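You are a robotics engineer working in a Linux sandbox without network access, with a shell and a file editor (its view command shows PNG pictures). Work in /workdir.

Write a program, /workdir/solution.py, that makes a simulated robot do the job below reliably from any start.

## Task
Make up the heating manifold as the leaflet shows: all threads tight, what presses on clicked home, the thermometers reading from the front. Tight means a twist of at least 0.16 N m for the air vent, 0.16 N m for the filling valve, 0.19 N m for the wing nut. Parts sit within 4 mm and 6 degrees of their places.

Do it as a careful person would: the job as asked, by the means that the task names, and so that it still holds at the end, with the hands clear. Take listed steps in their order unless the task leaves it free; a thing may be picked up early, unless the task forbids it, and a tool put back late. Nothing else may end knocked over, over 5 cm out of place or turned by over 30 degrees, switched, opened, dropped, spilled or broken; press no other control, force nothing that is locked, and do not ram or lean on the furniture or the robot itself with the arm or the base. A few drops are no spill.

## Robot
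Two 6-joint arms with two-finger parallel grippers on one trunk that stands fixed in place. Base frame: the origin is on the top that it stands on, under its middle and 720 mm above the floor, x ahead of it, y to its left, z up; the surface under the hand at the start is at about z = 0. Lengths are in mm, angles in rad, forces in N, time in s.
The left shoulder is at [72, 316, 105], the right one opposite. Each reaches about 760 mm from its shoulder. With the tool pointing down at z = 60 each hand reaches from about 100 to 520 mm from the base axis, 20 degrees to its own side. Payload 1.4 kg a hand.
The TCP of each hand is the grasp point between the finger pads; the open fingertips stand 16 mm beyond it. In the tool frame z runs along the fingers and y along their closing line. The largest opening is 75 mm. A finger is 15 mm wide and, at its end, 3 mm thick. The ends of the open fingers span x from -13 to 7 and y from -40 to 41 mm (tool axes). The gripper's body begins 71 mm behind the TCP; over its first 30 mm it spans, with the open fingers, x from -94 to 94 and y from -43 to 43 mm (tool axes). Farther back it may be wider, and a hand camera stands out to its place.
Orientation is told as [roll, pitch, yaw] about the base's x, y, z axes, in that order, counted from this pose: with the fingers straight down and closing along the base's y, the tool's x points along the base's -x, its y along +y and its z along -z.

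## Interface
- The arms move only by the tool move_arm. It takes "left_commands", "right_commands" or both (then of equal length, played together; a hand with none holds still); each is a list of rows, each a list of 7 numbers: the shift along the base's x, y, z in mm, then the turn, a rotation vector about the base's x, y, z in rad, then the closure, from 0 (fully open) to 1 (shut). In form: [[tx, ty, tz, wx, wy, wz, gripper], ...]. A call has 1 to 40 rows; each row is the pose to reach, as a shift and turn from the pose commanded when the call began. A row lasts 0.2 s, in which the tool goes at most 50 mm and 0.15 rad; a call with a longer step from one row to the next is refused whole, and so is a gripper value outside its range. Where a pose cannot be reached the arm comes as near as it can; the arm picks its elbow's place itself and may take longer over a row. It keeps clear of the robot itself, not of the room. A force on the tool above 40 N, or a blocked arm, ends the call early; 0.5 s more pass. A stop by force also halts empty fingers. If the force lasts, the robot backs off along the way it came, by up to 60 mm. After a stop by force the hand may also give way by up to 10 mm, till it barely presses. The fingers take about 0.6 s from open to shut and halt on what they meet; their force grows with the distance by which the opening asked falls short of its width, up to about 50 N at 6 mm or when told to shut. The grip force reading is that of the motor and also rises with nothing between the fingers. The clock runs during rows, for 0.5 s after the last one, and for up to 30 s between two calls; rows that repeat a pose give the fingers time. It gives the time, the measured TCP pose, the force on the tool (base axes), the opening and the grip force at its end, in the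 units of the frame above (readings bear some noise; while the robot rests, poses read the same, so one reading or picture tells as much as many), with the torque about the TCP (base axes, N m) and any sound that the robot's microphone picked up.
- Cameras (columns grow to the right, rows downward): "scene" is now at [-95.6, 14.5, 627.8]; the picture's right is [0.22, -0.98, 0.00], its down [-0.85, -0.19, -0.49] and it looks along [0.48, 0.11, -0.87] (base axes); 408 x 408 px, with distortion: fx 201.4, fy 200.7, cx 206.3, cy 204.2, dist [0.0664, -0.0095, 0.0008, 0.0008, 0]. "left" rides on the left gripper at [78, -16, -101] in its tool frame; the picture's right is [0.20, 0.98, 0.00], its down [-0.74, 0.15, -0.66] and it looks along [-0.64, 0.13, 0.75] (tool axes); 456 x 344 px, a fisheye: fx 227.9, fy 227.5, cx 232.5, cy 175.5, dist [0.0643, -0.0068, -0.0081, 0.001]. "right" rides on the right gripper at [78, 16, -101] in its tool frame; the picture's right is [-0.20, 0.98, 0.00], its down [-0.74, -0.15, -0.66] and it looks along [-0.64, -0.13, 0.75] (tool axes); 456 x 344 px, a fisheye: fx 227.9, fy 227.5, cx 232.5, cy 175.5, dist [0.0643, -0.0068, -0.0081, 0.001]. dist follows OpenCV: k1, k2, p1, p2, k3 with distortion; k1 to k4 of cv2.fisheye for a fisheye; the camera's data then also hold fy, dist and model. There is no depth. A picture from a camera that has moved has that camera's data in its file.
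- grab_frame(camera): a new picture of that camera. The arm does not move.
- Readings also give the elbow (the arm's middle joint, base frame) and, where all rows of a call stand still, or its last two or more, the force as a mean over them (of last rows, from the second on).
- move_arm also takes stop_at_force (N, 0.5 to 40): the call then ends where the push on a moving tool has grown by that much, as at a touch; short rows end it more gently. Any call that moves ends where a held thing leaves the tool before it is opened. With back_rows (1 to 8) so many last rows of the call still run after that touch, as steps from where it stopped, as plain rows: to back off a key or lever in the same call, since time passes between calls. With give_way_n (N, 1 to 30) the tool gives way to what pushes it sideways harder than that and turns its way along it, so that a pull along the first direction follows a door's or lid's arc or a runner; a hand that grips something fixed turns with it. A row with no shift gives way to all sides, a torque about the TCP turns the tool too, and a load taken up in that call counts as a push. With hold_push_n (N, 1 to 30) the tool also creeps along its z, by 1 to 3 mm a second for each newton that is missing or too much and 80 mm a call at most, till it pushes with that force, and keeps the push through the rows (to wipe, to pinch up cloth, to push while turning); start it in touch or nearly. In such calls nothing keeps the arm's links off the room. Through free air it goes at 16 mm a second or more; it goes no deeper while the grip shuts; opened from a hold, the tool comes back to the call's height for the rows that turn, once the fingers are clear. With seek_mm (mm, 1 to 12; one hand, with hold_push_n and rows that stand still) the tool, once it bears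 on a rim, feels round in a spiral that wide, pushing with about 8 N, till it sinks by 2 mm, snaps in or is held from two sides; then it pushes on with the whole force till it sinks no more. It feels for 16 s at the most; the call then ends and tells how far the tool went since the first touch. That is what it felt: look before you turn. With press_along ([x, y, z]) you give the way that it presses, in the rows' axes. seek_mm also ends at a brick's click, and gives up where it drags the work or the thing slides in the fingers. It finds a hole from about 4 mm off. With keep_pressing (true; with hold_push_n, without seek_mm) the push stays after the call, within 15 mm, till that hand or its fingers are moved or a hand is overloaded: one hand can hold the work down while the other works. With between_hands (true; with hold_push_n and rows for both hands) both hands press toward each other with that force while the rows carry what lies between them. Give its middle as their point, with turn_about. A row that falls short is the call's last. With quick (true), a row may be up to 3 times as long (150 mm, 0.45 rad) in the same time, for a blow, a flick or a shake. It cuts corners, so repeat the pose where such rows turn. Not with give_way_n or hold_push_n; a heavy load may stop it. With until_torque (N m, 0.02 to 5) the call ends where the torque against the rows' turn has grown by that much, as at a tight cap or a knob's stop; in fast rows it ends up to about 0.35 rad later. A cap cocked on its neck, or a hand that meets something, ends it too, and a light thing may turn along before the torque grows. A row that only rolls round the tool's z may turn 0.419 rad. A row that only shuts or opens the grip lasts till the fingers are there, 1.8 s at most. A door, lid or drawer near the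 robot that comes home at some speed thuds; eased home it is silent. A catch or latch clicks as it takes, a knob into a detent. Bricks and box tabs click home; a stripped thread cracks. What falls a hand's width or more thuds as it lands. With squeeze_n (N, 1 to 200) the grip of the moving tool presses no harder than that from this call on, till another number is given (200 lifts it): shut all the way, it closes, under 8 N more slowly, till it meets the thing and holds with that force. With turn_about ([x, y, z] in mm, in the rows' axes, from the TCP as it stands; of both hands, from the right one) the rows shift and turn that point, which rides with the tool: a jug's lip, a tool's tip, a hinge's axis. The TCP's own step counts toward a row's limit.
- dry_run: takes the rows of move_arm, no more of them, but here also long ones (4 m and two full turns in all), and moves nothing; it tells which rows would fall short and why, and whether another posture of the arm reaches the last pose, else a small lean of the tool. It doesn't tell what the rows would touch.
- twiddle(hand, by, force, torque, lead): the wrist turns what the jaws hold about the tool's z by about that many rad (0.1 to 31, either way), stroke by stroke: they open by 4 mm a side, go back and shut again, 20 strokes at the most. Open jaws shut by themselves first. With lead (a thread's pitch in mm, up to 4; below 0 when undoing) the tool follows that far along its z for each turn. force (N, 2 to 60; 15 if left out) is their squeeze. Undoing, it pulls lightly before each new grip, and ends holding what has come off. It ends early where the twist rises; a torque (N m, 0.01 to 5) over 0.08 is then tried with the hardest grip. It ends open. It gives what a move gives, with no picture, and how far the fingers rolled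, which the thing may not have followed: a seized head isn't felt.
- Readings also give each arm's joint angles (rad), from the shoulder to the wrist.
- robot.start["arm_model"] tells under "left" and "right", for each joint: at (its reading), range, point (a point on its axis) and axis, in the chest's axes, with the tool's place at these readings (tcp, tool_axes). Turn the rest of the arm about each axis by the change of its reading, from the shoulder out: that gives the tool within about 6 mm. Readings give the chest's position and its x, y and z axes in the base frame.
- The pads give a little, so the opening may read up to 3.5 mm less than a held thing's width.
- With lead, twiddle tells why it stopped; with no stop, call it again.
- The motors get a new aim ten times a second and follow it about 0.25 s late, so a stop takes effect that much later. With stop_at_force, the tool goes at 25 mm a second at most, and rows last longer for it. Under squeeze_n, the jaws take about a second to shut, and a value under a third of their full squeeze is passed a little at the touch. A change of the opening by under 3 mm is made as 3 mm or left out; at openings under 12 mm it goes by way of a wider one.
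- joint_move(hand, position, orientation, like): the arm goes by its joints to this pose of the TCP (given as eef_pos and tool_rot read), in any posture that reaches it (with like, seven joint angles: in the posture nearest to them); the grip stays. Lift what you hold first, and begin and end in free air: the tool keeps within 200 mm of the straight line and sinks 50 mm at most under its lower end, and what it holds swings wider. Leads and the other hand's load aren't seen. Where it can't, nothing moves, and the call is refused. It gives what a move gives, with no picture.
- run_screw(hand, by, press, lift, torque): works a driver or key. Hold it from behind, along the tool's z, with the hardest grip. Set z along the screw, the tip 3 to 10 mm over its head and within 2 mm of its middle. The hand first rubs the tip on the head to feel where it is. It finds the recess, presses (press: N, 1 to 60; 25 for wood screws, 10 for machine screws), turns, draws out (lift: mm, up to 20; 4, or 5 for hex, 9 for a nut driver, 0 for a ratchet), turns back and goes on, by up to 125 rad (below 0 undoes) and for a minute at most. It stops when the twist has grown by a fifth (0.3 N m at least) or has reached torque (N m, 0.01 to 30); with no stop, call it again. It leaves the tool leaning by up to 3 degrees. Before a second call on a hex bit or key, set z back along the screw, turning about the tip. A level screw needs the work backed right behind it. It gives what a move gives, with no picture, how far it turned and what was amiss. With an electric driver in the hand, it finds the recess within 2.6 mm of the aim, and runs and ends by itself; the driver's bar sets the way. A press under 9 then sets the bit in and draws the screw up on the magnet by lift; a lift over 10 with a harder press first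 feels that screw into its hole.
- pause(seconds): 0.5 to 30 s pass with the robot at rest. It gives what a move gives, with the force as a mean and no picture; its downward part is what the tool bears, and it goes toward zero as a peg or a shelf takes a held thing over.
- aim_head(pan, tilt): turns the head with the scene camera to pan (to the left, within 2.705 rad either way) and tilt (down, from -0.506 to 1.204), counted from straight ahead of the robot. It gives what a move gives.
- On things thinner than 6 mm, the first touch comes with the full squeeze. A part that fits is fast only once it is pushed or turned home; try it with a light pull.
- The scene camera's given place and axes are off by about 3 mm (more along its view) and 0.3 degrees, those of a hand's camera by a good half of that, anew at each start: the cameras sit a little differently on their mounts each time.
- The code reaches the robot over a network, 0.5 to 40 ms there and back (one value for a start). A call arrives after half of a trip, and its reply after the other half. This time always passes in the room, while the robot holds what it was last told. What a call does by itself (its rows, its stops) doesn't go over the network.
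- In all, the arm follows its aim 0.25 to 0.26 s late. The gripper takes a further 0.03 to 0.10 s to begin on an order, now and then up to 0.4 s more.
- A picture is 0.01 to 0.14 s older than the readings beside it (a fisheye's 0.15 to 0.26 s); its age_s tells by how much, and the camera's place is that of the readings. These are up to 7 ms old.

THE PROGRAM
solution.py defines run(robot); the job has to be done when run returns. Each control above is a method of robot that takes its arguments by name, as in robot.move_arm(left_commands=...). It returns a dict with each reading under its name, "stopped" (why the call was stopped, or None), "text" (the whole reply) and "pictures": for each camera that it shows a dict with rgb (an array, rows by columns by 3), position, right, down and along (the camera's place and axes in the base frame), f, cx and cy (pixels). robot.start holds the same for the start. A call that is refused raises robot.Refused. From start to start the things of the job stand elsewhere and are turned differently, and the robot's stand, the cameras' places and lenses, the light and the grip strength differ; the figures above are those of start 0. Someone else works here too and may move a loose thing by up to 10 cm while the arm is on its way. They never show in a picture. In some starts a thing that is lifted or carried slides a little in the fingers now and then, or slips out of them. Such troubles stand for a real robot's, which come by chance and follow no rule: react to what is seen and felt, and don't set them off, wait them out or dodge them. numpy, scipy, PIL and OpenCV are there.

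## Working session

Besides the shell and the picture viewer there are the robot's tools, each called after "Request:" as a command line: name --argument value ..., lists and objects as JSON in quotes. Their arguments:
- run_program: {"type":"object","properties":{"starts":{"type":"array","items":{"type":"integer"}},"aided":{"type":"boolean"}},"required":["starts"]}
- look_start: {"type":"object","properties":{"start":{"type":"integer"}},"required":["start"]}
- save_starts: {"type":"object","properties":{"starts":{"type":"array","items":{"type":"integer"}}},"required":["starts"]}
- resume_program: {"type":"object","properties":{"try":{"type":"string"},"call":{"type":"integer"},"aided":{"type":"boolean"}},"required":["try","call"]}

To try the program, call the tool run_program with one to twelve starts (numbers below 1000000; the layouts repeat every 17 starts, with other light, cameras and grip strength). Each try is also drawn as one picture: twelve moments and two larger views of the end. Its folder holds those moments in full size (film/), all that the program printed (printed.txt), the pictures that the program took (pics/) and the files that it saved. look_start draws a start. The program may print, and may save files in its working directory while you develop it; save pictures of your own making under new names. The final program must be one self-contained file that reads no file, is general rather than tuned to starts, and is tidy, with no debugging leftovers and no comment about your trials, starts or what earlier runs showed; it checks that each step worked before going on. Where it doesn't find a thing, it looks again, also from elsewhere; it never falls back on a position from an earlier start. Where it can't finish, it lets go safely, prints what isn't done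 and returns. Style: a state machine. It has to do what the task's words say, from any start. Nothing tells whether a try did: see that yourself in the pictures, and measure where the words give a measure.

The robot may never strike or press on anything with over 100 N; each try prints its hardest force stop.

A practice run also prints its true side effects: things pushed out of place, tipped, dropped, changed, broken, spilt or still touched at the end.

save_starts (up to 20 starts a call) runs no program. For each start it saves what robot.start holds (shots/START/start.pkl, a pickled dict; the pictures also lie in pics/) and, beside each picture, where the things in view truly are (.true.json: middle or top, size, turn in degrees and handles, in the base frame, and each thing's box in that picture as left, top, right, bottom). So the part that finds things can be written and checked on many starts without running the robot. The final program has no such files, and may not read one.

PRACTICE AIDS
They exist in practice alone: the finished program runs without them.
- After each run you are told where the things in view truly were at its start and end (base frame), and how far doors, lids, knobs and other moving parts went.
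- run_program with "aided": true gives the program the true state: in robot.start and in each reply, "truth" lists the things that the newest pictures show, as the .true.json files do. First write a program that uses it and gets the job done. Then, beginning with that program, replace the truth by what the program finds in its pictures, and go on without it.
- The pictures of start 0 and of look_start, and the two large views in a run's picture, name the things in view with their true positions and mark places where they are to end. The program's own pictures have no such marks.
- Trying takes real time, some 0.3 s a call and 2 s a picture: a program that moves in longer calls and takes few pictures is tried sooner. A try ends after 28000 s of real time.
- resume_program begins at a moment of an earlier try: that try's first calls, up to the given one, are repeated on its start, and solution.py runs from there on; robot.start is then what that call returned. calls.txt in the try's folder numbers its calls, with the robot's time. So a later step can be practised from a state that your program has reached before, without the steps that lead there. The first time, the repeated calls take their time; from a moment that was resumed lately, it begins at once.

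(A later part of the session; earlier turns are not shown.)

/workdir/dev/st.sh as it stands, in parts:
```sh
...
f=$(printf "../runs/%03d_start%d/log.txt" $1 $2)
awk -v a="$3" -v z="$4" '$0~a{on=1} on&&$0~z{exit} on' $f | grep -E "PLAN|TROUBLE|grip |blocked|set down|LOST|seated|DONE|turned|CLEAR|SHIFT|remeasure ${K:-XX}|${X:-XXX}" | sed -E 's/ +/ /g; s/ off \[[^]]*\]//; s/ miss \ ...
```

```bash
cd /workdir && for d in runs/019_* runs/020_* runs/021_start53; do grep -B3 -A3 'TROUBLE.*left the tool' $d/log.txt | grep -v STATE | sed 's/np.float64//g; s/array//g' | cut -c1-150 | sed "s|^|${d#runs/} |"; done | grep -E "grip |LOST|left the tool" | cut -c1-150 | head -90
```

```text
019_start35 2525 1614     ! move_arm stopped in row 21 (right hand): the held thing left the tool; the commanded pose is now the measured one
019_start35 2525 1614 TROUBLE the right arm was stopped (stopped in row 21 (right hand): the held thing left the tool; the commanded pose is now the m
019_start35 2529 1618    LOST wing nut [406 -509 0] [(([ 396., -379.,    8.]), (0.47))]
019_start35 2673 1710     ! move_arm stopped in row 4 (right hand): the held thing left the tool; the commanded pose is now the measured one
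019_start35 2673 1710 TROUBLE the right arm was stopped (stopped in row 4 (right hand): the held thing left the tool; the commanded pose is now the me
019_start35 4324 2664   grip actuator above -0.068 off [-0.4 1.3 -0.0|-0.004 0.008 -0.011] width 38.8 of 40 loose False F -0.13
019_start35 4326 2665     ! move_arm stopped in row 8 (right hand): the held thing left the tool; the commanded pose is now the measured one
019_start35 4326 2665 TROUBLE the right arm was stopped (stopped in row 8 (right hand): the held thing left the tool; the commanded pose is now the me
019_start35 4330 2669    LOST actuator [328 -414 0] [(([250., -69.,  21.]), (0.94)), (([ 265., -229.,   20.]), (0.92)), (([ 240., -410.,   20.]), (0.9
019_start35 4428 2734   grip actuator above 0.5 off [0.3 -1.4 0.8|-0.026 -0.008 -0.017] width 38.8 of 40 loose False F -0.05
019_start35 4430 2735     ! move_arm stopped in row 8 (right hand): the held thing left the tool; the commanded pose is now the measured one
019_start35 4430 2735 TROUBLE the right arm was stopped (stopped in row 8 (right hand): the held thing left the tool; the commanded pose is now the me
019_start35 4434 2739    LOST actuator [242 -402 0] [(([250., -69.,  21.]), (0.94)), (([ 406., -457.,   20.]), (0.46)), (([ 200., -654.,   20.]), (0.2
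019_start36  466 282     ! move_arm stopped in row 4 (left hand): the held thing left the tool; the commanded pose is now the measured one
019_start36  466 282 TROUBLE the left arm was stopped (stopped in row 4 (left hand): the held thing left the tool; the commanded pose is now the measu
019_start36  470 286    LOST control unit [565 172 0] [(([570., 236.,  16.]), (0.6))]
019_start36  919 576   grip wing nut above -0.097 off [-1.3 -1.6 -0.1|0.001 -0.005 -0.005] width 42.4 of 44 loose False F 0.3
019_start36  920 577     ! move_arm stopped in row 8 (right hand): the held thing left the tool; the commanded pose is now the measured one
019_start36  920 577 TROUBLE the right arm was stopped (stopped in row 8 (right hand): the held thing left the tool; the commanded pose is now the mea
019_start36  925 581    LOST wing nut [260 -443 0] [(([ 432., -368.,    8.]), (1.0))]
019_start36 1535 1010   grip wing nut above 3.95 off [-3.1 1.3 2.6|0.047 0.003 -0.014] width 41.1 of 44 loose False F 1.43
019_start36 1536 1011     ! move_arm stopped in row 4 (right hand): the held thing left the tool; the commanded pose is now the measured one
019_start36 1536 1011 TROUBLE the right arm was stopped (stopped in row 4 (right hand): the held thing left the tool; the commanded pose is now the me
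019_start36 1540 1015    LOST wing nut [291 -496 0] [(([ 312., -540.,    8.]), (0.78))]
019_start36 3780 2388   grip actuator above 1.17 off [0.4 1.7 1.2|-0.003 0.014 0.010] width 38.2 of 40 loose False F -0.02
019_start36 3782 2389     ! move_arm stopped in row 8 (right hand): the held thing left the tool; the commanded pose is now the measured one
019_start36 3782 2389 TROUBLE the right arm was stopped (stopped in row 8 (right hand): the held thing left the tool; the commanded pose is now the me
019_start36 3786 2393    LOST actuator [276 -325 0] [(([ 382., -490.,   26.]), (1.0)), (([ 481., -486.,   19.]), (0.98)), (([ 561., -512.,   20.]), (0
019_start36 4117 2597     ! move_arm stopped in row 13 (right hand): the held thing left the tool; the commanded pose is now the measured one
019_start36 4117 2597 TROUBLE the right arm was stopped (stopped in row 13 (right hand): the held thing left the tool; the commanded pose is now the m
019_start36 4121 2601    LOST actuator [486 -242 0] []
019_start36 4173 2639     ! move_arm stopped in row 10 (right hand): the held thing left the tool; the commanded pose is now the measured one
019_start36 4173 2639 TROUBLE the right arm was stopped (stopped in row 10 (right hand): the held thing left the tool; the commanded pose is now the m
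019_start36 4177 2643    LOST actuator [338 -156 0] []
019_start38 2184 1362     ! move_arm stopped in row 7 (right hand): the held thing left the tool; the commanded pose is now the measured one
019_start38 2184 1362 TROUBLE the right arm was stopped (stopped in row 7 (right hand): the held thing left the tool; the commanded pose is now the me
019_start38 2188 1366    LOST actuator [238 -579 0] [(([ 167., -271.,   21.]), (0.97)), (([ 543., -345.,   20.]), (0.95)), (([ 387., -655.,   22.]), (
019_start39 13218 7445   grip air vent above 1.2 off [0.7 -0.5 1.4|-0.067 -0.008 0.029] width 32 of 33 loose False F 0.49
019_start39 13220 7446     ! move_arm stopped in row 8 (right hand): the held thing left the tool; the commanded pose is now the measured one
019_start39 13220 7446 TROUBLE the right arm was stopped (stopped in row 8 (right hand): the held thing left the tool; the commanded pose is now the m
019_start39 13224 7450    LOST air vent [225 183 0] [(([227., 183.,  28.]), (0.51))]
019_start41 1306 839     ! move_arm stopped in row 8 (right hand): the held thing left the tool; the commanded pose is now the measured one
019_start41 1306 839 TROUBLE the right arm was stopped (stopped in row 8 (right hand): the held thing left the tool; the commanded pose is now the mea
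019_start41 1310 843    LOST wing nut [454 -470 0] [(([ 458., -509.,   11.]), (0.87))]
019_start43 1246 804     ! move_arm stopped in row 1 (right hand): the held thing left the tool; the commanded pose is now the measured one
019_start43 1246 804 TROUBLE the right arm was stopped (stopped in row 1 (right hand): the held thing left the tool; the commanded pose is now the mea
019_start43 1250 808    LOST wing nut [539 -301 0] [(([ 575., -338.,    8.]), (0.8))]
019_start43 1461 937     ! move_arm stopped in row 6 (left hand): the held thing left the tool; the commanded pose is now the measured one
019_start43 1461 937 TROUBLE the left arm was stopped (stopped in row 6 (left hand): the held thing left the tool; the commanded pose is now the measu
019_start43 1465 941    LOST wing nut [227 98.1 0] [(([437., 222.,   9.]), (0.14)), (([ 86., 215.,   9.]), (0.05))]
019_start43 3076 1988   grip air vent above 1.12 off [-0.2 -0.2 1.5|-0.020 0.030 -0.004] width 31.6 of 33 loose False F 0.24
019_start43 3077 1989     ! move_arm stopped in row 7 (left hand): the held thing left the tool; the commanded pose is now the measured one
019_start43 3077 1989 TROUBLE the left arm was stopped (stopped in row 7 (left hand): the held thing left the tool; the commanded pose is now the meas
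019_start43 3081 1993    LOST air vent [266 436 0] []
019_start44 1749 1232   grip wing nut above 0.212 off [0.6 -0.9 -0.3|0.022 -0.006 0.025] width 41.2 of 44 loose False F 1.25
019_start44 1751 1233     ! move_arm stopped in row 7 (right hand): the held thing left the tool; the commanded pose is now the measured one
019_start44 1751 1233 TROUBLE the right arm was stopped (stopped in row 7 (right hand): the held thing left the tool; the commanded pose is now the me
019_start44 1755 1237    LOST wing nut [472 -429 0] [(([ 480., -437.,    8.]), (0.58))]
019_start46 1773 1232    regrip back 3.16 tilt 0.13 [1.9 -0.5 1.5|-0.001 0.009 -0.006] w 42.6
019_start46 1790 1248     ! move_arm stopped in row 3 (right hand): the held thing left the tool; the commanded pose is now the measured one
019_start46 1790 1248 TROUBLE the right arm was stopped (stopped in row 3 (right hand): the held thing left the tool; the commanded pose is now the me
019_start46 1828 1277     ! move_arm stopped in row 2 (right hand): the held thing left the tool; the commanded pose is now the measured one
019_start46 1828 1277 TROUBLE the right arm was stopped (stopped in row 2 (right hand): the held thing left the tool; the commanded pose is now the me
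019_start48 1512 1006    regrip back 3.15 tilt 0.13 [-0.9 -1.6 1.7|-0.006 0.019 -0.006] w 42.6
019_start48 1529 1022     ! move_arm stopped in row 3 (right hand): the held thing left the tool; the commanded pose is now the measured one
019_start48 1529 1022 TROUBLE the right arm was stopped (stopped in row 3 (right hand): the held thing left the tool; the commanded pose is now the me
019_start48 1562 1049     ! move_arm stopped in row 3 (right hand): the held thing left the tool; the commanded pose is now the measured one
019_start48 1562 1049 TROUBLE the right arm was stopped (stopped in row 3 (right hand): the held thing left the tool; the commanded pose is now the me
020_start53  824 508     ! move_arm stopped in row 5 (right hand): the held thing left the tool; the commanded pose is now the measured one
020_start53  824 508 TROUBLE the right arm was stopped (stopped in row 5 (right hand): the held thing left the tool; the commanded pose is now the mea
020_start53  828 512    LOST clamp [494 -365 0] [(([ 237., -527.,    9.]), (0.88)), (([ 503., -438.,    9.]), (0.59))]
020_start53  838 521   grip clamp above 1.02 off [0.3 1.4 0.9|-0.014 0.011 -0.011] width 18.7 of 20 loose False F -0.5
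020_start53  840 522     ! move_arm stopped in row 3 (right hand): the held thing left the tool; the commanded pose is now the measured one
020_start53  840 522 TROUBLE the right arm was stopped (stopped in row 3 (right hand): the held thing left the tool; the commanded pose is now the mea
020_start53  844 526    LOST clamp [506 -437 0] [(([ 237., -527.,    9.]), (0.88)), (([ 493., -441.,    9.]), (0.63)), (([ 633., -287.,    9.]), (0.15
020_start54  503 292     ! move_arm stopped in row 4 (right hand): the held thing left the tool; the commanded pose is now the measured one
020_start54  503 292 TROUBLE the right arm was stopped (stopped in row 4 (right hand): the held thing left the tool; the commanded pose is now the mea
020_start54  507 296    LOST wing nut [342 -221 0] [(([ 366., -407.,    9.]), (0.46)), (([ 352., -229.,   11.]), (0.48)), (([  93., -211.,   11.]), (0
020_start57 3411 1934     ! move_arm stopped in row 5 (left hand): the held thing left the tool; the commanded pose is now the measured one
020_start57 3411 1934 TROUBLE the left arm was stopped (stopped in row 5 (left hand): the held thing left the tool; the commanded pose is now the meas
020_start57 3415 1938    LOST blue thermometer [386 157 0] []
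020_start60 1837 1237     ! move_arm stopped in row 6 (right hand): the held thing left the tool; the commanded pose is now the measured one
020_start60 1837 1237 TROUBLE the right arm was stopped (stopped in row 6 (right hand): the held thing left the tool; the commanded pose is now the me
020_start60 1841 1241    LOST wing nut [220 25 0] [(([217.,  23.,  11.]), (0.74))]
020_start61 2042 1168     ! move_arm stopped in row 3 (left hand): the held thing left the tool; the commanded pose is now the measured one
020_start61 2042 1168 TROUBLE the left arm was stopped (stopped in row 3 (left hand): the held thing left the tool; the commanded pose is now the meas
020_start62  863 548   grip clamp above 1.03 off [0.1 -0.6 1.0|0.028 0.010 0.008] width 19.2 of 20 loose False F 0.23
020_start62  865 549     ! move_arm stopped in row 7 (right hand): the held thing left the tool; the commanded pose is now the measured one
020_start62  865 549 TROUBLE the right arm was stopped (stopped in row 7 (right hand): the held thing left the tool; the commanded pose is now the mea
020_start62  869 553    LOST clamp [521 -401 0] [(([ 402., -611.,    9.]), (0.65)), (([ 511., -402.,    9.]), (0.72)), (([ 673., -360.,    9.]), (0.13
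```

View /workdir/runs/021_start65/film.png

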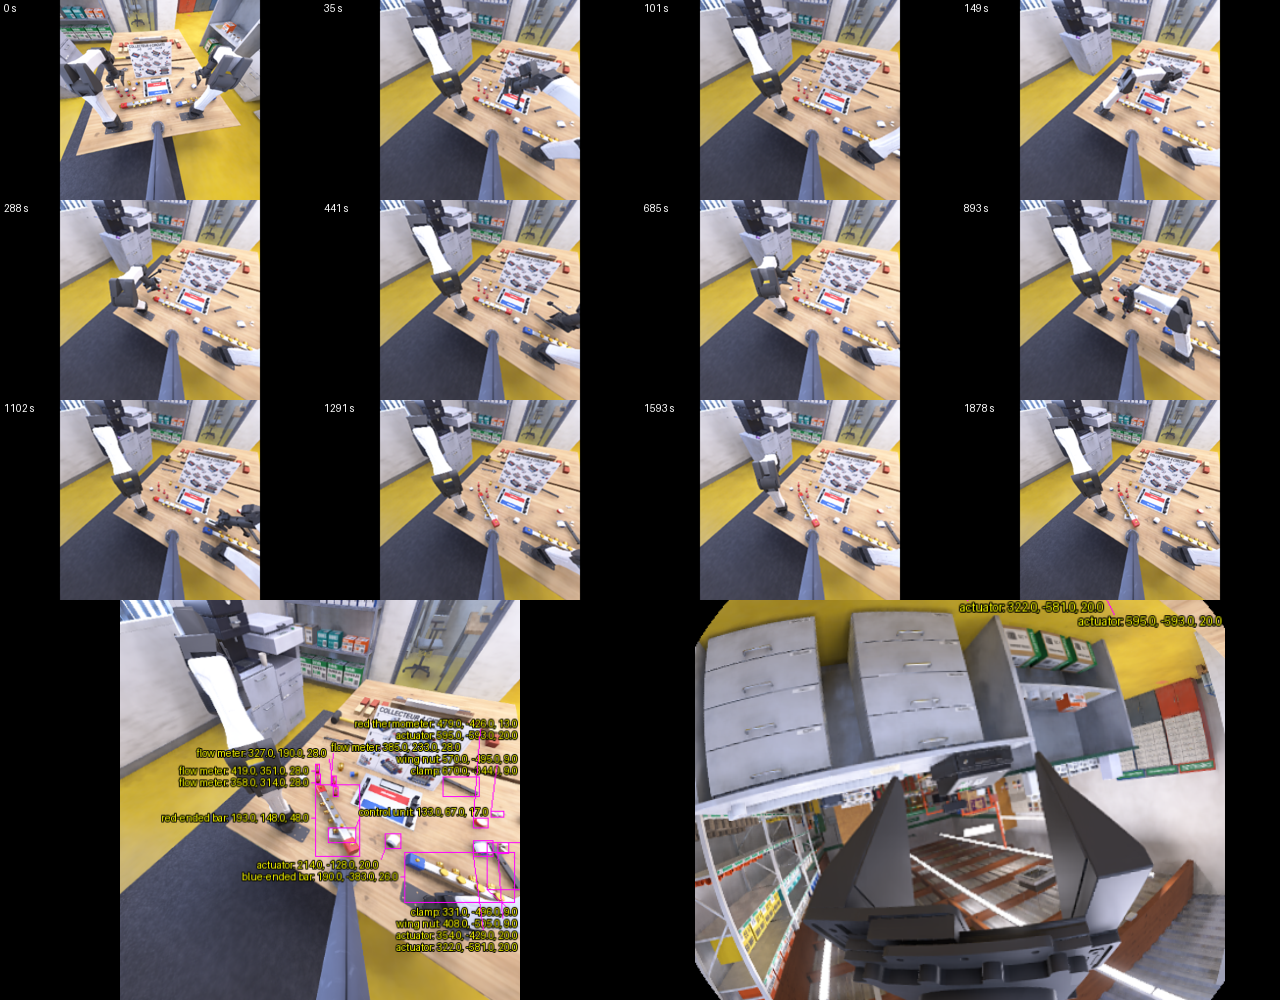

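View /workdir/runs/021_start53/film.png

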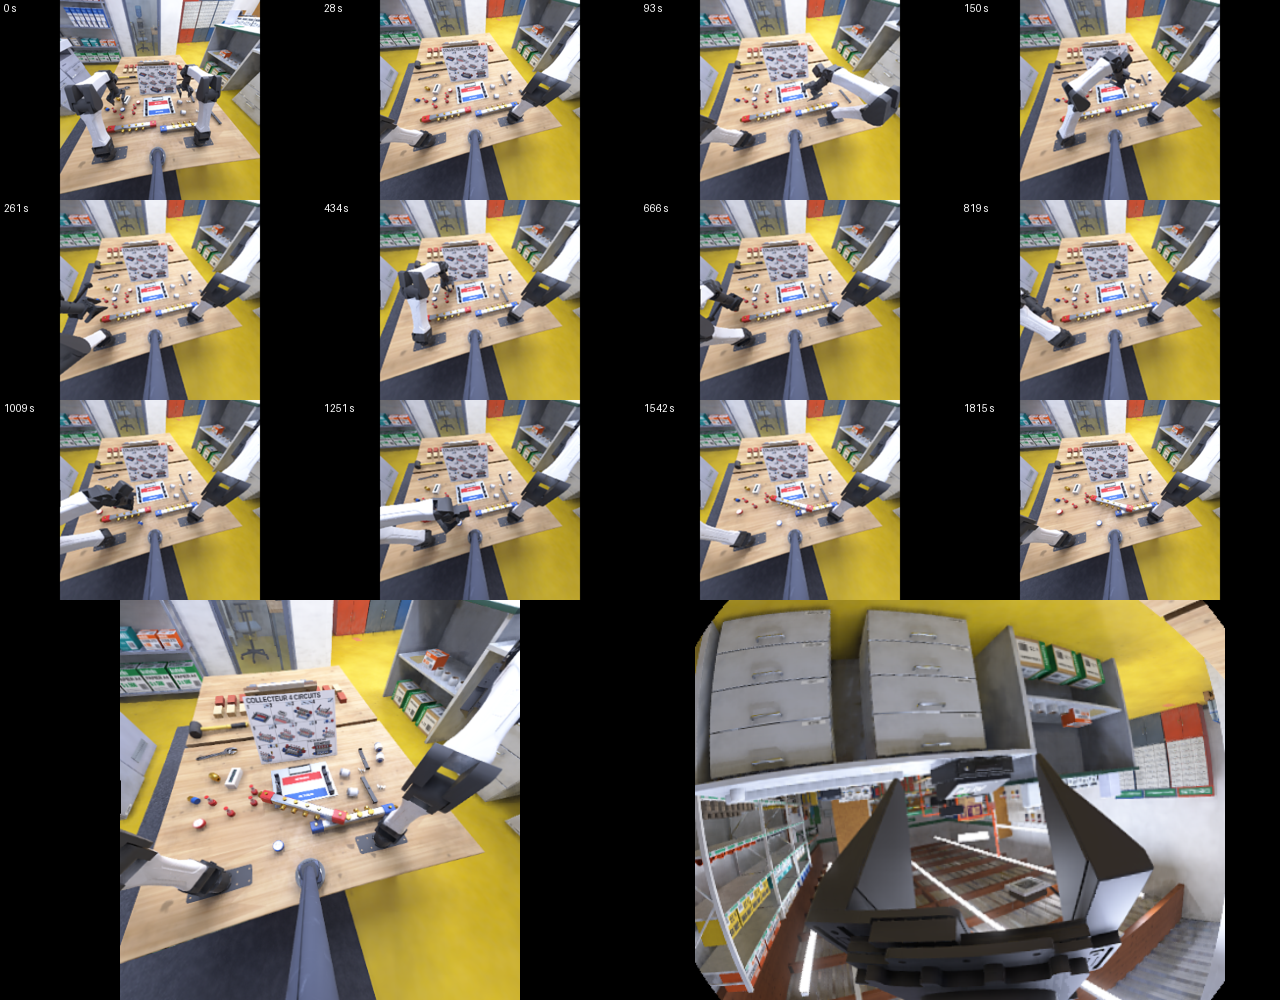

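```bash
cd /workdir && cat src/g_room.py; cat dev/sh.py dev/pv.py
```

```text
# ------------------------------------------------------------------------- what is known of the bench

HEAD_POST = np.array([(0.0, 0.0, 0.0), (-96.0, 14.0, 628.0)])
PARKED = np.array([-1.0, -0.15, 1.25, 1.1, pi / 2, 0.0])


class Body:
    """A thing on the bench. A part has a kind, and a place once it sits on the manifold.

    picture and fit tell how it was first seen, failures lists the hands and tool poses that didn't get hold of it,
    stays are the poses in which it has been set down, and surprises counts how often it lay otherwise than thought.
    upset says that it was lost and found again, so that it may have fallen over.
    """

    def __init__(self, shape, T, kind=None, merit=0.0):
        self.shape, self.pose, self.kind, self.merit = shape, T, kind, merit
        self.place = self.picture = self.fit = None
        self.views, self.failures, self.stays, self.surprises, self.upset = [], [], [], 0, False

    @property
    def middle(self):
        return apply(self.pose, self.kind.middle)

    @property
    def rest(self):
        return min(self.kind.rests, key=lambda rest: abs(math.acos(rest[2, 2]) - angle_between(self.pose[:3, 2], EZ)))

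    def overlaps(self, other):
        points = apply(inverse(self.pose) @ other.pose, other.kind.skin[0])
        return (self.shape.distance(points, 5.0) < 3).mean() > 0.22 or length(self.middle - other.middle) < 18

    def settled(self, eye, floor=0.0):
        """Its pose, levelled and slid along the line of sight from eye till it rests at the height floor."""
        axis = 0 if self.rest is self.kind.rests[0] else 2
        rest, ray = shift(z=floor) @ self.rest, self.middle - eye
        middle = apply(rest, self.kind.middle)
        yaw = heading(self.pose[:3, axis]) - heading(rest[:3, axis])
        return shift(*(eye + ray * (middle[2] - eye[2]) / ray[2])) @ spin(EZ, yaw) @ shift(*-middle) @ rest


class Place:
    """Where a part of this kind goes, in this step of the leaflet: on the plate, or on the bar that has the place base.

    turn is the way round that the part is put, seen its seat as last seen, in the frame of an arm's readings, and
    sight the level direction in which the camera then looked at it. turned is how far the part has been screwed on.
    """

    def __init__(self, step, name, base, x, y, z, label=None):
        self.step, self.kind, self.base, self.local, self.label = step, KINDS[name], base, shift(x, y, z), label or name
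        self.part, self.turn, self.seen, self.sight = None, np.eye(4), None, EX
        self.fast, self.done, self.tries, self.turned = False, False, 0, 0.0

    @property
    def threaded(self):
        return self.part is not None and self.turned > 2

    def pose(self, plate):
        if self.base is None:
            return plate.pose @ self.local
        return (self.base.part.pose if self.base.done else self.base.pose(plate)) @ self.local


def leaflet_places():
    """The places of all parts, in the leaflet's order."""
    red, blue = Place(3, 'red bar', None, BAR_X, 0, BAR_Z), Place(3, 'blue bar', None, -BAR_X, 0, BAR_Z)
    places = [Place(2, 'control unit', None, UNIT_X, 0, PLATE_TOP), red, blue]
    for step, name, z in ((4, 'clamp', CLAMP_Z), (5, 'wing nut', CLAMP_Z + CLAMP_TOP)):
        places += [Place(step, name, None, 0, -side * STUD_Y, z, f'{hand} {name}') for hand, side in SIDE.items()]
    for step, name, bar in ((6, 'flow meter', red), (7, 'actuator', blue)):
        places += [Place(step, name, bar, 0, y, BAR_TOP, f'{name} {k + 1}') for k, y in enumerate(CIRCUITS)]
    ends = ((8, 'red thermometer', red, 1), (8, 'blue thermometer', blue, 1), (9, 'filling valve', blue, -1), (9, 'air vent', red, -1))
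    return places + [Place(step, name, bar, 0, side * END_Y, BLOCK_TOP) for step, name, bar, side in ends]


def in_camera(picture, bodies):
    return [(body.shape, inverse(picture.pose) @ body.pose) for body in bodies]


def segment_distance(p, a, b):
    t = np.clip(((p - a) * (b - a)).sum(-1) / ((b - a) ** 2).sum(-1), 0, 1)
    return np.linalg.norm(p - a - t[..., None] * (b - a), axis=-1)


class Sweep:
    """A picture made ready for searching: a grid of rays, and which of them none of the bodies accounts for.

    Without bodies it only serves to measure.
    """

    def __init__(self, picture, bodies):
        self.picture, self.pitch = picture, 3 if picture.fisheye else 1
        self.uv = np.stack(np.meshgrid(*[np.arange(0, n, self.pitch) for n in picture.size]), -1)
        self.open = picture.inside(self.uv)
        if bodies is not None:
            self.rays = picture.rays(self.uv.reshape(-1, 2))
            self.hide(picture.hand + in_camera(picture, bodies))

    def hide(self, bodies):
        index = np.nonzero(self.open.ravel())[0]
        self.open.ravel()[index[first_hit(bodies, self.rays[index])[1] >= 0]] = False

    def shows(self, uv):
        x, y = (np.clip(np.rint(uv[..., k] / self.pitch).astype(int), 0, self.open.shape[1 - k] - 1) for k in (0, 1))
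        return self.open[y, x]

    def spots(self, colour, height, wanted, pitch):
        """Places on the bench where a point at this height would show in this colour."""
        picture = self.picture
        rays = self.rays[(self.open & (picture.suit(self.uv, colour) > 0.45)).ravel()] @ picture.pose[:3, :3].T
        rays = rays[rays[:, 2] < -0.35]
        p = picture.pose[:3, 3] + rays * (height - picture.pose[2, 3]) / rays[:, 2:]
        return np.unique(np.rint(p[wanted(p)] * (1, 1, 0) / pitch), axis=0) * pitch

    def scores(self, skin, T, spots):
        """For a shape at T above each spot: the area that shows in the right colours, and its share of all."""
        picture, (point, normal, colour, area) = self.picture, skin
        point, normal, camera = apply(T, point), normal @ T[:3, :3].T, inverse(picture.pose)
        facing = unit(picture.pose[:3, 3] - spots) @ normal.T
        centre = apply(camera, spots).astype(np.float32)[:, None]
        uv, rim = (picture.pixels(centre + (p @ camera[:3, :3].T).astype(np.float32)) for p in (point, point + 5 * normal))
        front = np.maximum(facing, 0) * (colour != ANY)
        right = (front * self.shows(uv) * (2 * picture.suit(uv, colour) - 1)).sum(1)
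        spill = ((np.abs(facing) < 0.3) * self.shows(rim) * picture.suit(rim, colour)).sum(1)
        return (right - 0.5 * spill) * area, right / (front.sum(1) + 1e-6)

    def guesses(self, skin, rest, key, colour, yaws, wanted, pitch=5.0, count=6, apart=20.0):
        """The likeliest poses of a shape that rests in this way, by colour alone; two headings for each place."""
        key = apply(rest, key)
        spots = self.spots(colour, key[2], wanted, pitch)
        if not len(spots):
            return []
        turns = [spin(EZ, yaw) @ shift(-key[0], -key[1]) @ rest for yaw in yaws]
        if len(spots) > 60 and len(turns) > 1:
            rough = [column[::4] for column in skin[:3]] + [skin[3]]
            best = np.max([self.scores(rough, T, spots)[0] for T in turns], 0)
            spots = spots[np.argsort(-best)[:max(60, 25 * count)]]
        score, share = np.array([self.scores(skin, T, spots) for T in turns]).transpose(1, 0, 2)
        found = []
        for _ in range(count):
            turn, spot = np.unravel_index(np.argmax(score), score.shape)
            if score[turn, spot] <= 0:
                break
            near = np.linalg.norm(spots - spots[spot], axis=1) < apart
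            other = np.where(np.outer(np.abs(wrap(yaws - yaws[turn])) > 1, near), score, -np.inf)
            pairs = [(turn, spot), np.unravel_index(np.argmax(other), score.shape)]
            pairs = pairs[:1 + (other.max() > 0.5 * score[turn, spot])]
            found += [shift(*spots[s]) @ turns[t] for t, s in pairs if share[t, s] > 0.12]
            score[:, near] = -np.inf
        return found

    def parts(self, kind, wanted, bodies, count=6, floor=0.0, pitch=5.0):
        """Parts of this kind that the picture may show, the most convincing first."""
        picture, found = self.picture, []
        others = picture.hand + in_camera(picture, bodies)
        for rest, (key, colour) in itertools.product(kind.rests, kind.keys):
            span = pi if len(kind.turns) == 2 else 2 * pi
            yaws = np.arange(0, span, min(pi / 12, 12 / kind.size.max()))
            yaws = yaws[:1] if kind.round and rest is kind.rests[0] else yaws
            for T in self.guesses(kind.skin, shift(z=floor) @ rest, key, colour, yaws, wanted, pitch, count):
                part = self.measure(kind, T, others, spans=(7, 4, 2.5, 2) if picture.fisheye else (3, 2, 1.5))
                if part.merit > 0.12:
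                    found.append(part)
        return sorted(found, key=lambda part: -part.merit)

    def measure(self, kind, T, others, spans):
        """The part fitted to the picture from the resting pose T on, with a merit from 0 to 1."""
        picture = self.picture
        roll = 0.2 if abs(T[2, 2]) < 0.5 else 0.01
        along = unit(np.cross(np.cross(EZ, T[:3, 2]), EZ)) if roll > 0.1 else EX
        axes = picture.pose[:3, :3].T @ np.array([along, np.cross(EZ, along), EZ]).T
        T = inverse(picture.pose) @ T
        prior = information([12, 12, 2.0, roll, 0.06 if len(kind.rests) > 2 else 0.015, 0.3], axes, T[:3, :3] @ kind.middle)
        fit = fit_edges(picture, kind.shape, T, prior, others, spans=spans)
        T = kind.levelled(picture.pose @ fit.pose)
        spot = T[None, :3, 3] * (1, 1, 0)
        share = self.scores(kind.skin, shift(*-spot[0]) @ T, spot)[1][0]
        for patch in kind.patches:
            share *= 0.15 + 0.85 * ramp(self.scores(patch, shift(*-spot[0]) @ T, spot)[1][0], -0.7, -0.1)
        if CHROME in kind.shape.colour:
            share *= (ramp(share, 0.1, 0.55) * ramp(fit.bare, 0.2, 0.7) * min(1.0, fit.count / 36)) ** 2
        part = Body(kind.shape, T, kind, fit.support ** 2 * math.sqrt(max(share, 0)) * min(1.0, fit.count / 18))
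        part.picture, part.fit = picture, fit
        return part


def colour_share(picture, kind, T, others):
    """How well what shows of a part at T (camera axes) suits its colours, and how much of it shows."""
    point, normal, colour, _ = kind.skin
    p = apply(T, point)
    front, uv = np.maximum(-(unit(p) * (normal @ T[:3, :3].T)).sum(1), 0) * (colour != ANY), picture.pixels(p)
    shown = front * picture.inside(uv) * (first_hit([(kind.shape, T)] + others, unit(p))[0] > np.linalg.norm(p, axis=1) - 1.5)
    return shown @ picture.suit(uv, colour) / (shown.sum() + 1e-6), shown.sum() / front.sum()


def dial_heading(picture, T):
    """The pose of a thermometer, turned so that its x axis points to the top of the dial, and how clear that is."""
    r, a = np.meshgrid(np.arange(2, 16.1, 0.5), np.radians(np.arange(360)), indexing='ij')
    x, y = r * np.cos(a), r * np.sin(a)
    p = apply(inverse(picture.pose) @ T, np.stack([x, y, 0 * x + DIAL_TOP], -1))
    seen = first_hit(picture.hand, unit(p.reshape(-1, 3)))[0].reshape(r.shape) > np.linalg.norm(p, axis=-1)
    uv = picture.pixels(p)
    light = picture.colour_at(uv).min(-1)
    ink = np.clip(1 - light / np.median(light, 1, keepdims=True), 0, 0.5) * seen
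    ticks = (r > 12.5) * (np.abs(wrap(a)) < 2.3) * np.exp(-(r * wrap(a, pi / 6)) ** 2)
    text = np.exp(-((x + 9) / 3.3) ** 4 - (y / 4.8) ** 4)
    needle = (r < 10.5) * np.exp(-(r * wrap(a - 1.49)) ** 2)
    marks = (2 * ticks + 0.5 * text + needle) * np.sqrt(r)
    marks, ink = (v - v.mean(1, keepdims=True) for v in (marks, ink * np.sqrt(r)))
    match = np.fft.irfft((np.fft.rfft(ink) * np.fft.rfft(marks).conj()).sum(0)) / (length(ink) * length(marks) + 1e-9)
    return T @ spin(EZ, np.radians(np.argmax(match))), float(match.max()) * (picture.inside(uv).mean() > 0.97)


class Room:
    """The plate, the leaflet, the parts and the two arms, and how much room they leave.

    phantoms are parts that were thought to be seen but were not there on a closer look.
    """

    def __init__(self, arms):
        self.arms, self.parts, self.phantoms = arms, [], []
        self.plate = self.leaflet = None

    def bodies(self, without=None):
        carried = [arm.load for arm in self.arms]
        return [body for body in [self.plate, self.leaflet] + self.parts
                if body is not None and body is not without and body not in carried]

    def gap(self, points, without=None, reach=45.0, bench=True):
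        """Distance of points from the bench and what stands on it."""
        gap = np.minimum(points[:, 2], reach) if bench else np.full(len(points), reach)
        for body in self.bodies(without):
            radius = length(body.shape.high - body.shape.low) / 2 + reach
            centre = apply(body.pose, (body.shape.high + body.shape.low) / 2)
            near = np.nonzero(((points - centre) ** 2).sum(1) < radius ** 2)[0]
            if len(near):
                gap[near] = np.minimum(gap[near], body.shape.distance(apply(inverse(body.pose), points[near]), reach))
        return gap

    def robot_gap(self, arm, points, centres):
        """Distance of points (n, m, 3) from the head's post, the arm's own base and upper arm, and the other arm."""
        shoulder, elbow = centres[:, None, 0], centres[:, None, 1]
        limbs = [(*HEAD_POST, 48), (shoulder, elbow, 32), (shoulder, shoulder + EZ, 54)]
        for other in self.arms:
            limbs.append((arm_base(other.hand) * (1, 1, 0), arm_base(other.hand) * (1, 1, 0.75), 60 if other is arm else 50))
            if other is not arm:
                T, chain = other.tool(PARKED, links=True)
                chain = [*chain, T[:3, 3]]
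                limbs += [(a, b, r) for a, b, r in zip(chain, chain[1:], (70, 55, 45, 125))]
        return np.min([segment_distance(points, a, b) - r for a, b, r in limbs], 0)

    def clearance(self, arm, q, opening, without=None, load=None, tips=0.0, most=19.0):
        """For each posture in q, the least gap between the arm, with its load (points, tool axes), and all else.

        tips is allowed in addition between the fingers and the bench top; gaps over most are not told apart.
        """
        if not len(q):
            return np.zeros(0)
        T, centres = arm.tool(q, links=True)
        balls = hand_balls(arm.hand, round(opening))
        if load is not None:
            balls = np.vstack([balls, np.c_[load, np.zeros(len(load))]])
        points, radius = apply(T, balls[:, :3]), balls[:, 3]
        own = (self.robot_gap(arm, points, centres) - radius).min(1)
        if self.plate is not None:
            studs = apply(inverse(T) @ self.plate.pose, STUD_TIPS).reshape(-1, 3)
            gap = hand_shape(round(opening)).distance(studs, 65.0) - 4 - 5 * ramp(-studs[:, 2], 25, 45)
            own = np.minimum(own, gap.reshape(len(q), -1).min(1))
        t = np.array([0.3, 0.6, 1.0])[:, None]
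        links = np.concatenate([centres[:, 1:2] + t * (centres[:, 2:3] - centres[:, 1:2]), centres[:, 3:]], 1)
        own = np.minimum(own, (segment_distance(links, *HEAD_POST) - 85).min(1))
        points, radius = np.concatenate([points, links], 1), np.r_[radius, np.full(4, 36.0)]
        gap = self.gap(points.reshape(-1, 3), without, most + 36).reshape(len(q), -1)
        gap = np.where((gap == points[..., 2]) & (radius == 0), gap + tips, gap)
        return np.minimum(own, (gap - radius).min(1))

    def on_bench(self, p):
        """Which points lie where a loose part could be, within the arms' reach and before the leaflet."""
        flat = p[:, :2]
        reach = np.min([np.linalg.norm(flat - arm_base(hand)[:2], axis=1) for hand in SIDE], 0)
        ok = (reach < 730) & (reach > 60) & (flat[:, 0] > 40) & (np.abs(flat[:, 1]) < 720)
        if self.leaflet is not None:
            local = apply(inverse(self.leaflet.pose), p)
            ok &= (local[:, 0] < 0) | (np.abs(local[:, 1]) > 211)
        return ok & (np.linalg.norm(flat, axis=1) > 60)

    def from_bars(self, p):
        """How far points lie outside the patch of bench that the two bars cover in the end."""
        local = apply(inverse(self.plate.pose), p)[..., :2] - (0, 9)
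        return np.linalg.norm(np.maximum(np.abs(local) - (76, 191), 0), axis=-1)

    def floor(self, p):
        return PLATE_TOP * (self.plate.shape.distance(apply(inverse(self.plate.pose), p * (1, 1, 0))[None])[0] < 0.5)

    def afloat(self, part):
        """How far a part seems to float over, or sink into, what it rests on."""
        return abs(part.middle[2] - apply(part.rest, part.kind.middle)[2] - self.floor(part.middle))

    def loose(self, kind=None):
        return [part for part in self.parts if part.place is None and kind in (None, part.kind.proper)]

    def mounted(self):
        return [part for part in self.bodies() if part.place is not None]

    def doubted(self, part):
        return any(other.kind is part.kind and length(other.middle - part.middle) < 30 for other in self.phantoms)

    def add(self, found):
        """Takes in newly seen parts; of two that claim the same room, the more convincing one stays.

        Little credit goes to what may be a piece of an arm's foot, or of a steel tool at the back of the bench.
        """
        for part in found:
            at_foot = part.kind.weight < 1 and min(length((part.middle - arm_base(hand))[:2]) for hand in SIDE) < 98
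            part.merit *= 0.4 if at_foot or self.doubted(part) else 1
            part.merit *= 1 if part.kind.round else 1 - 0.7 * ramp(part.middle[0], 698, 715)
            rivals = [other for other in self.parts if other.overlaps(part) or part.overlaps(other)]
            twin = next((other for other in rivals if other.kind is part.kind and other.rest is part.rest), part)
            part.views = twin.views
            if part.merit > 0.6 and part.kind.size.max() < 120 and all(view is not part.picture for view, _ in part.views):
                part.views.append((part.picture, apply(part.fit.pose, part.kind.middle)))
            if all(other.place is None and other.merit < part.merit for other in rivals):
                self.parts = [other for other in self.parts if other not in rivals] + [part]

    def keep_best(self):
        """Forgets unconvincing parts of each kind of which too many were seen."""
        ranked = sorted(self.parts, key=lambda part: (part.place is None, -part.merit))
        self.parts = [part for kind in KINDS.values() for rank, part in enumerate(p for p in ranked if p.kind in kind.forms)
                      if rank < kind.count or part.merit > 0.4]
"""python3 dev/sh.py RUN ST n1 n2 ... : logged hand pictures with the model drawn in (suffix r = raw)"""
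from pv import *
r,st=sys.argv[1],int(sys.argv[2]);P={p['n']:p for p in pics(r,st)};ims=[];lab=[]
S=float(os.environ.get('S',1))
for a in sys.argv[3:]:
    p=P[int(a.rstrip('r'))]
    im=up(picture(p).rgb.astype(np.uint8),S)[::-1,::-1] if a.endswith('r') else shown(p,s=S)
    ims.append(im);lab.append(a)
sheet(ims,int(os.environ.get('C',3)),labels=lab)
"""helpers to read a run's logged pictures"""
from tk import *
ASKED=[];FORMS={f.name:f for k in KINDS.values() for f in k.forms}
def records(f):
    f=open(f,'rb');out=[]
    while True:
        try: out.append(pickle.load(f))
        except Exception: return out
def rundir(r,st): return f'/workdir/v/f{st}' if r=='f' else f'/workdir/runs/{int(r):03d}_start{st}'
def pics(r,st): return records(rundir(r,st)+'/pics.pkl')
def calls(r,st): return records(rundir(r,st)+'/calls.pkl')
def picture(rec):
    d=dict(rec['data']);d['rgb']=cv2.imdecode(d['rgb'],1)[...,::-1];p=Picture(d);p.pose=rec['pose'];p.hand=[(hand_shape(round(rec['width'])),inverse(rec['mount']))];return p
PLATE=Shape(plate_solids(),4)
def bodies_of(state,parts=True):
    B=[Body(PLATE,state['plate']),Body(LEAFLET,state['leaflet'])]
    for n,T,m,place,held in state['parts'] if parts else []:
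        if not held: b=Body(FORMS[n].shape,T,FORMS[n],m);b.place=place;B.append(b)
    return B
def shown(rec,state=None,s=1,crop=None):
    p=picture(rec);items=in_camera(p,bodies_of(state or rec['state']))
    if rec['load']: items=[(FORMS[rec['load']].shape,inverse(rec['mount'])@rec['held'])]+items
    return overlay(p,items,s,crop,others=p.hand,allv=True)
def job_at(rec,state=None,st=0):
    """a Job in the state logged with this picture, and the picture"""
    L=state or rec['state'];s0=pickle.load(open(f'/workdir/shots/{st%17}/start.pkl','rb'));b=Job(type('R',(),dict(start=s0,Refused=KeyError)));room=b.room
    room.plate=Body(b.plate,L['plate']);room.leaflet=Body(LEAFLET,L['leaflet']);room.parts=[]
    for a,e in zip(b.arms,L['arms']): a.error,a.mount,a.sense,a.q=e;a.would_pass=lambda p:True;a.would_reach=lambda q,o:ASKED.append(q) is None
    arm=next(a for a in b.arms if a.hand==rec['hand']);arm.width=rec['width']
    for n,T,m,pl,h in L['parts']:
        p=Body(FORMS[n].shape,T,FORMS[n],m);room.parts.append(p);b.calibrated=b.surveyed=True
        if pl: p.place=next(x for x in b.places if x.label==pl);p.place.part=p;p.place.done=pl!=L['place']
        if h: arm.load,arm.held=p,rec['held']
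    b.place=next((x for x in b.places if x.label==L['place']),None)
    pic=picture(rec);pic.arm=arm;pic.q=rec['q'];return b,arm,pic
def from_checkpoint(r,st,n):
    import io,zlib
    class U(pickle.Unpickler):
        def find_class(s,m,n): return globals()[n] if n in globals() and m!='builtins' and not m.startswith('numpy') else super().find_class(m,n)
        def persistent_load(s,i):
            t,v=i
            return globals()[v] if t=='g' else FORMS[v] if t=='k' else FORMS[v].shape if t=='s' else None
    b,n=U(io.BytesIO(zlib.decompress(open(rundir(r,st)+'/ck_%04d.bin'%n,'rb').read()))).load();b.planner=Planner(b.room)
    b.surveyed=True
    for p in b.room.parts: p.upset=getattr(p,'upset',False)
    for a in b.arms: a.would_pass=lambda p:True;a.would_reach=lambda q,o:ASKED.append(q) is None
    return b
```

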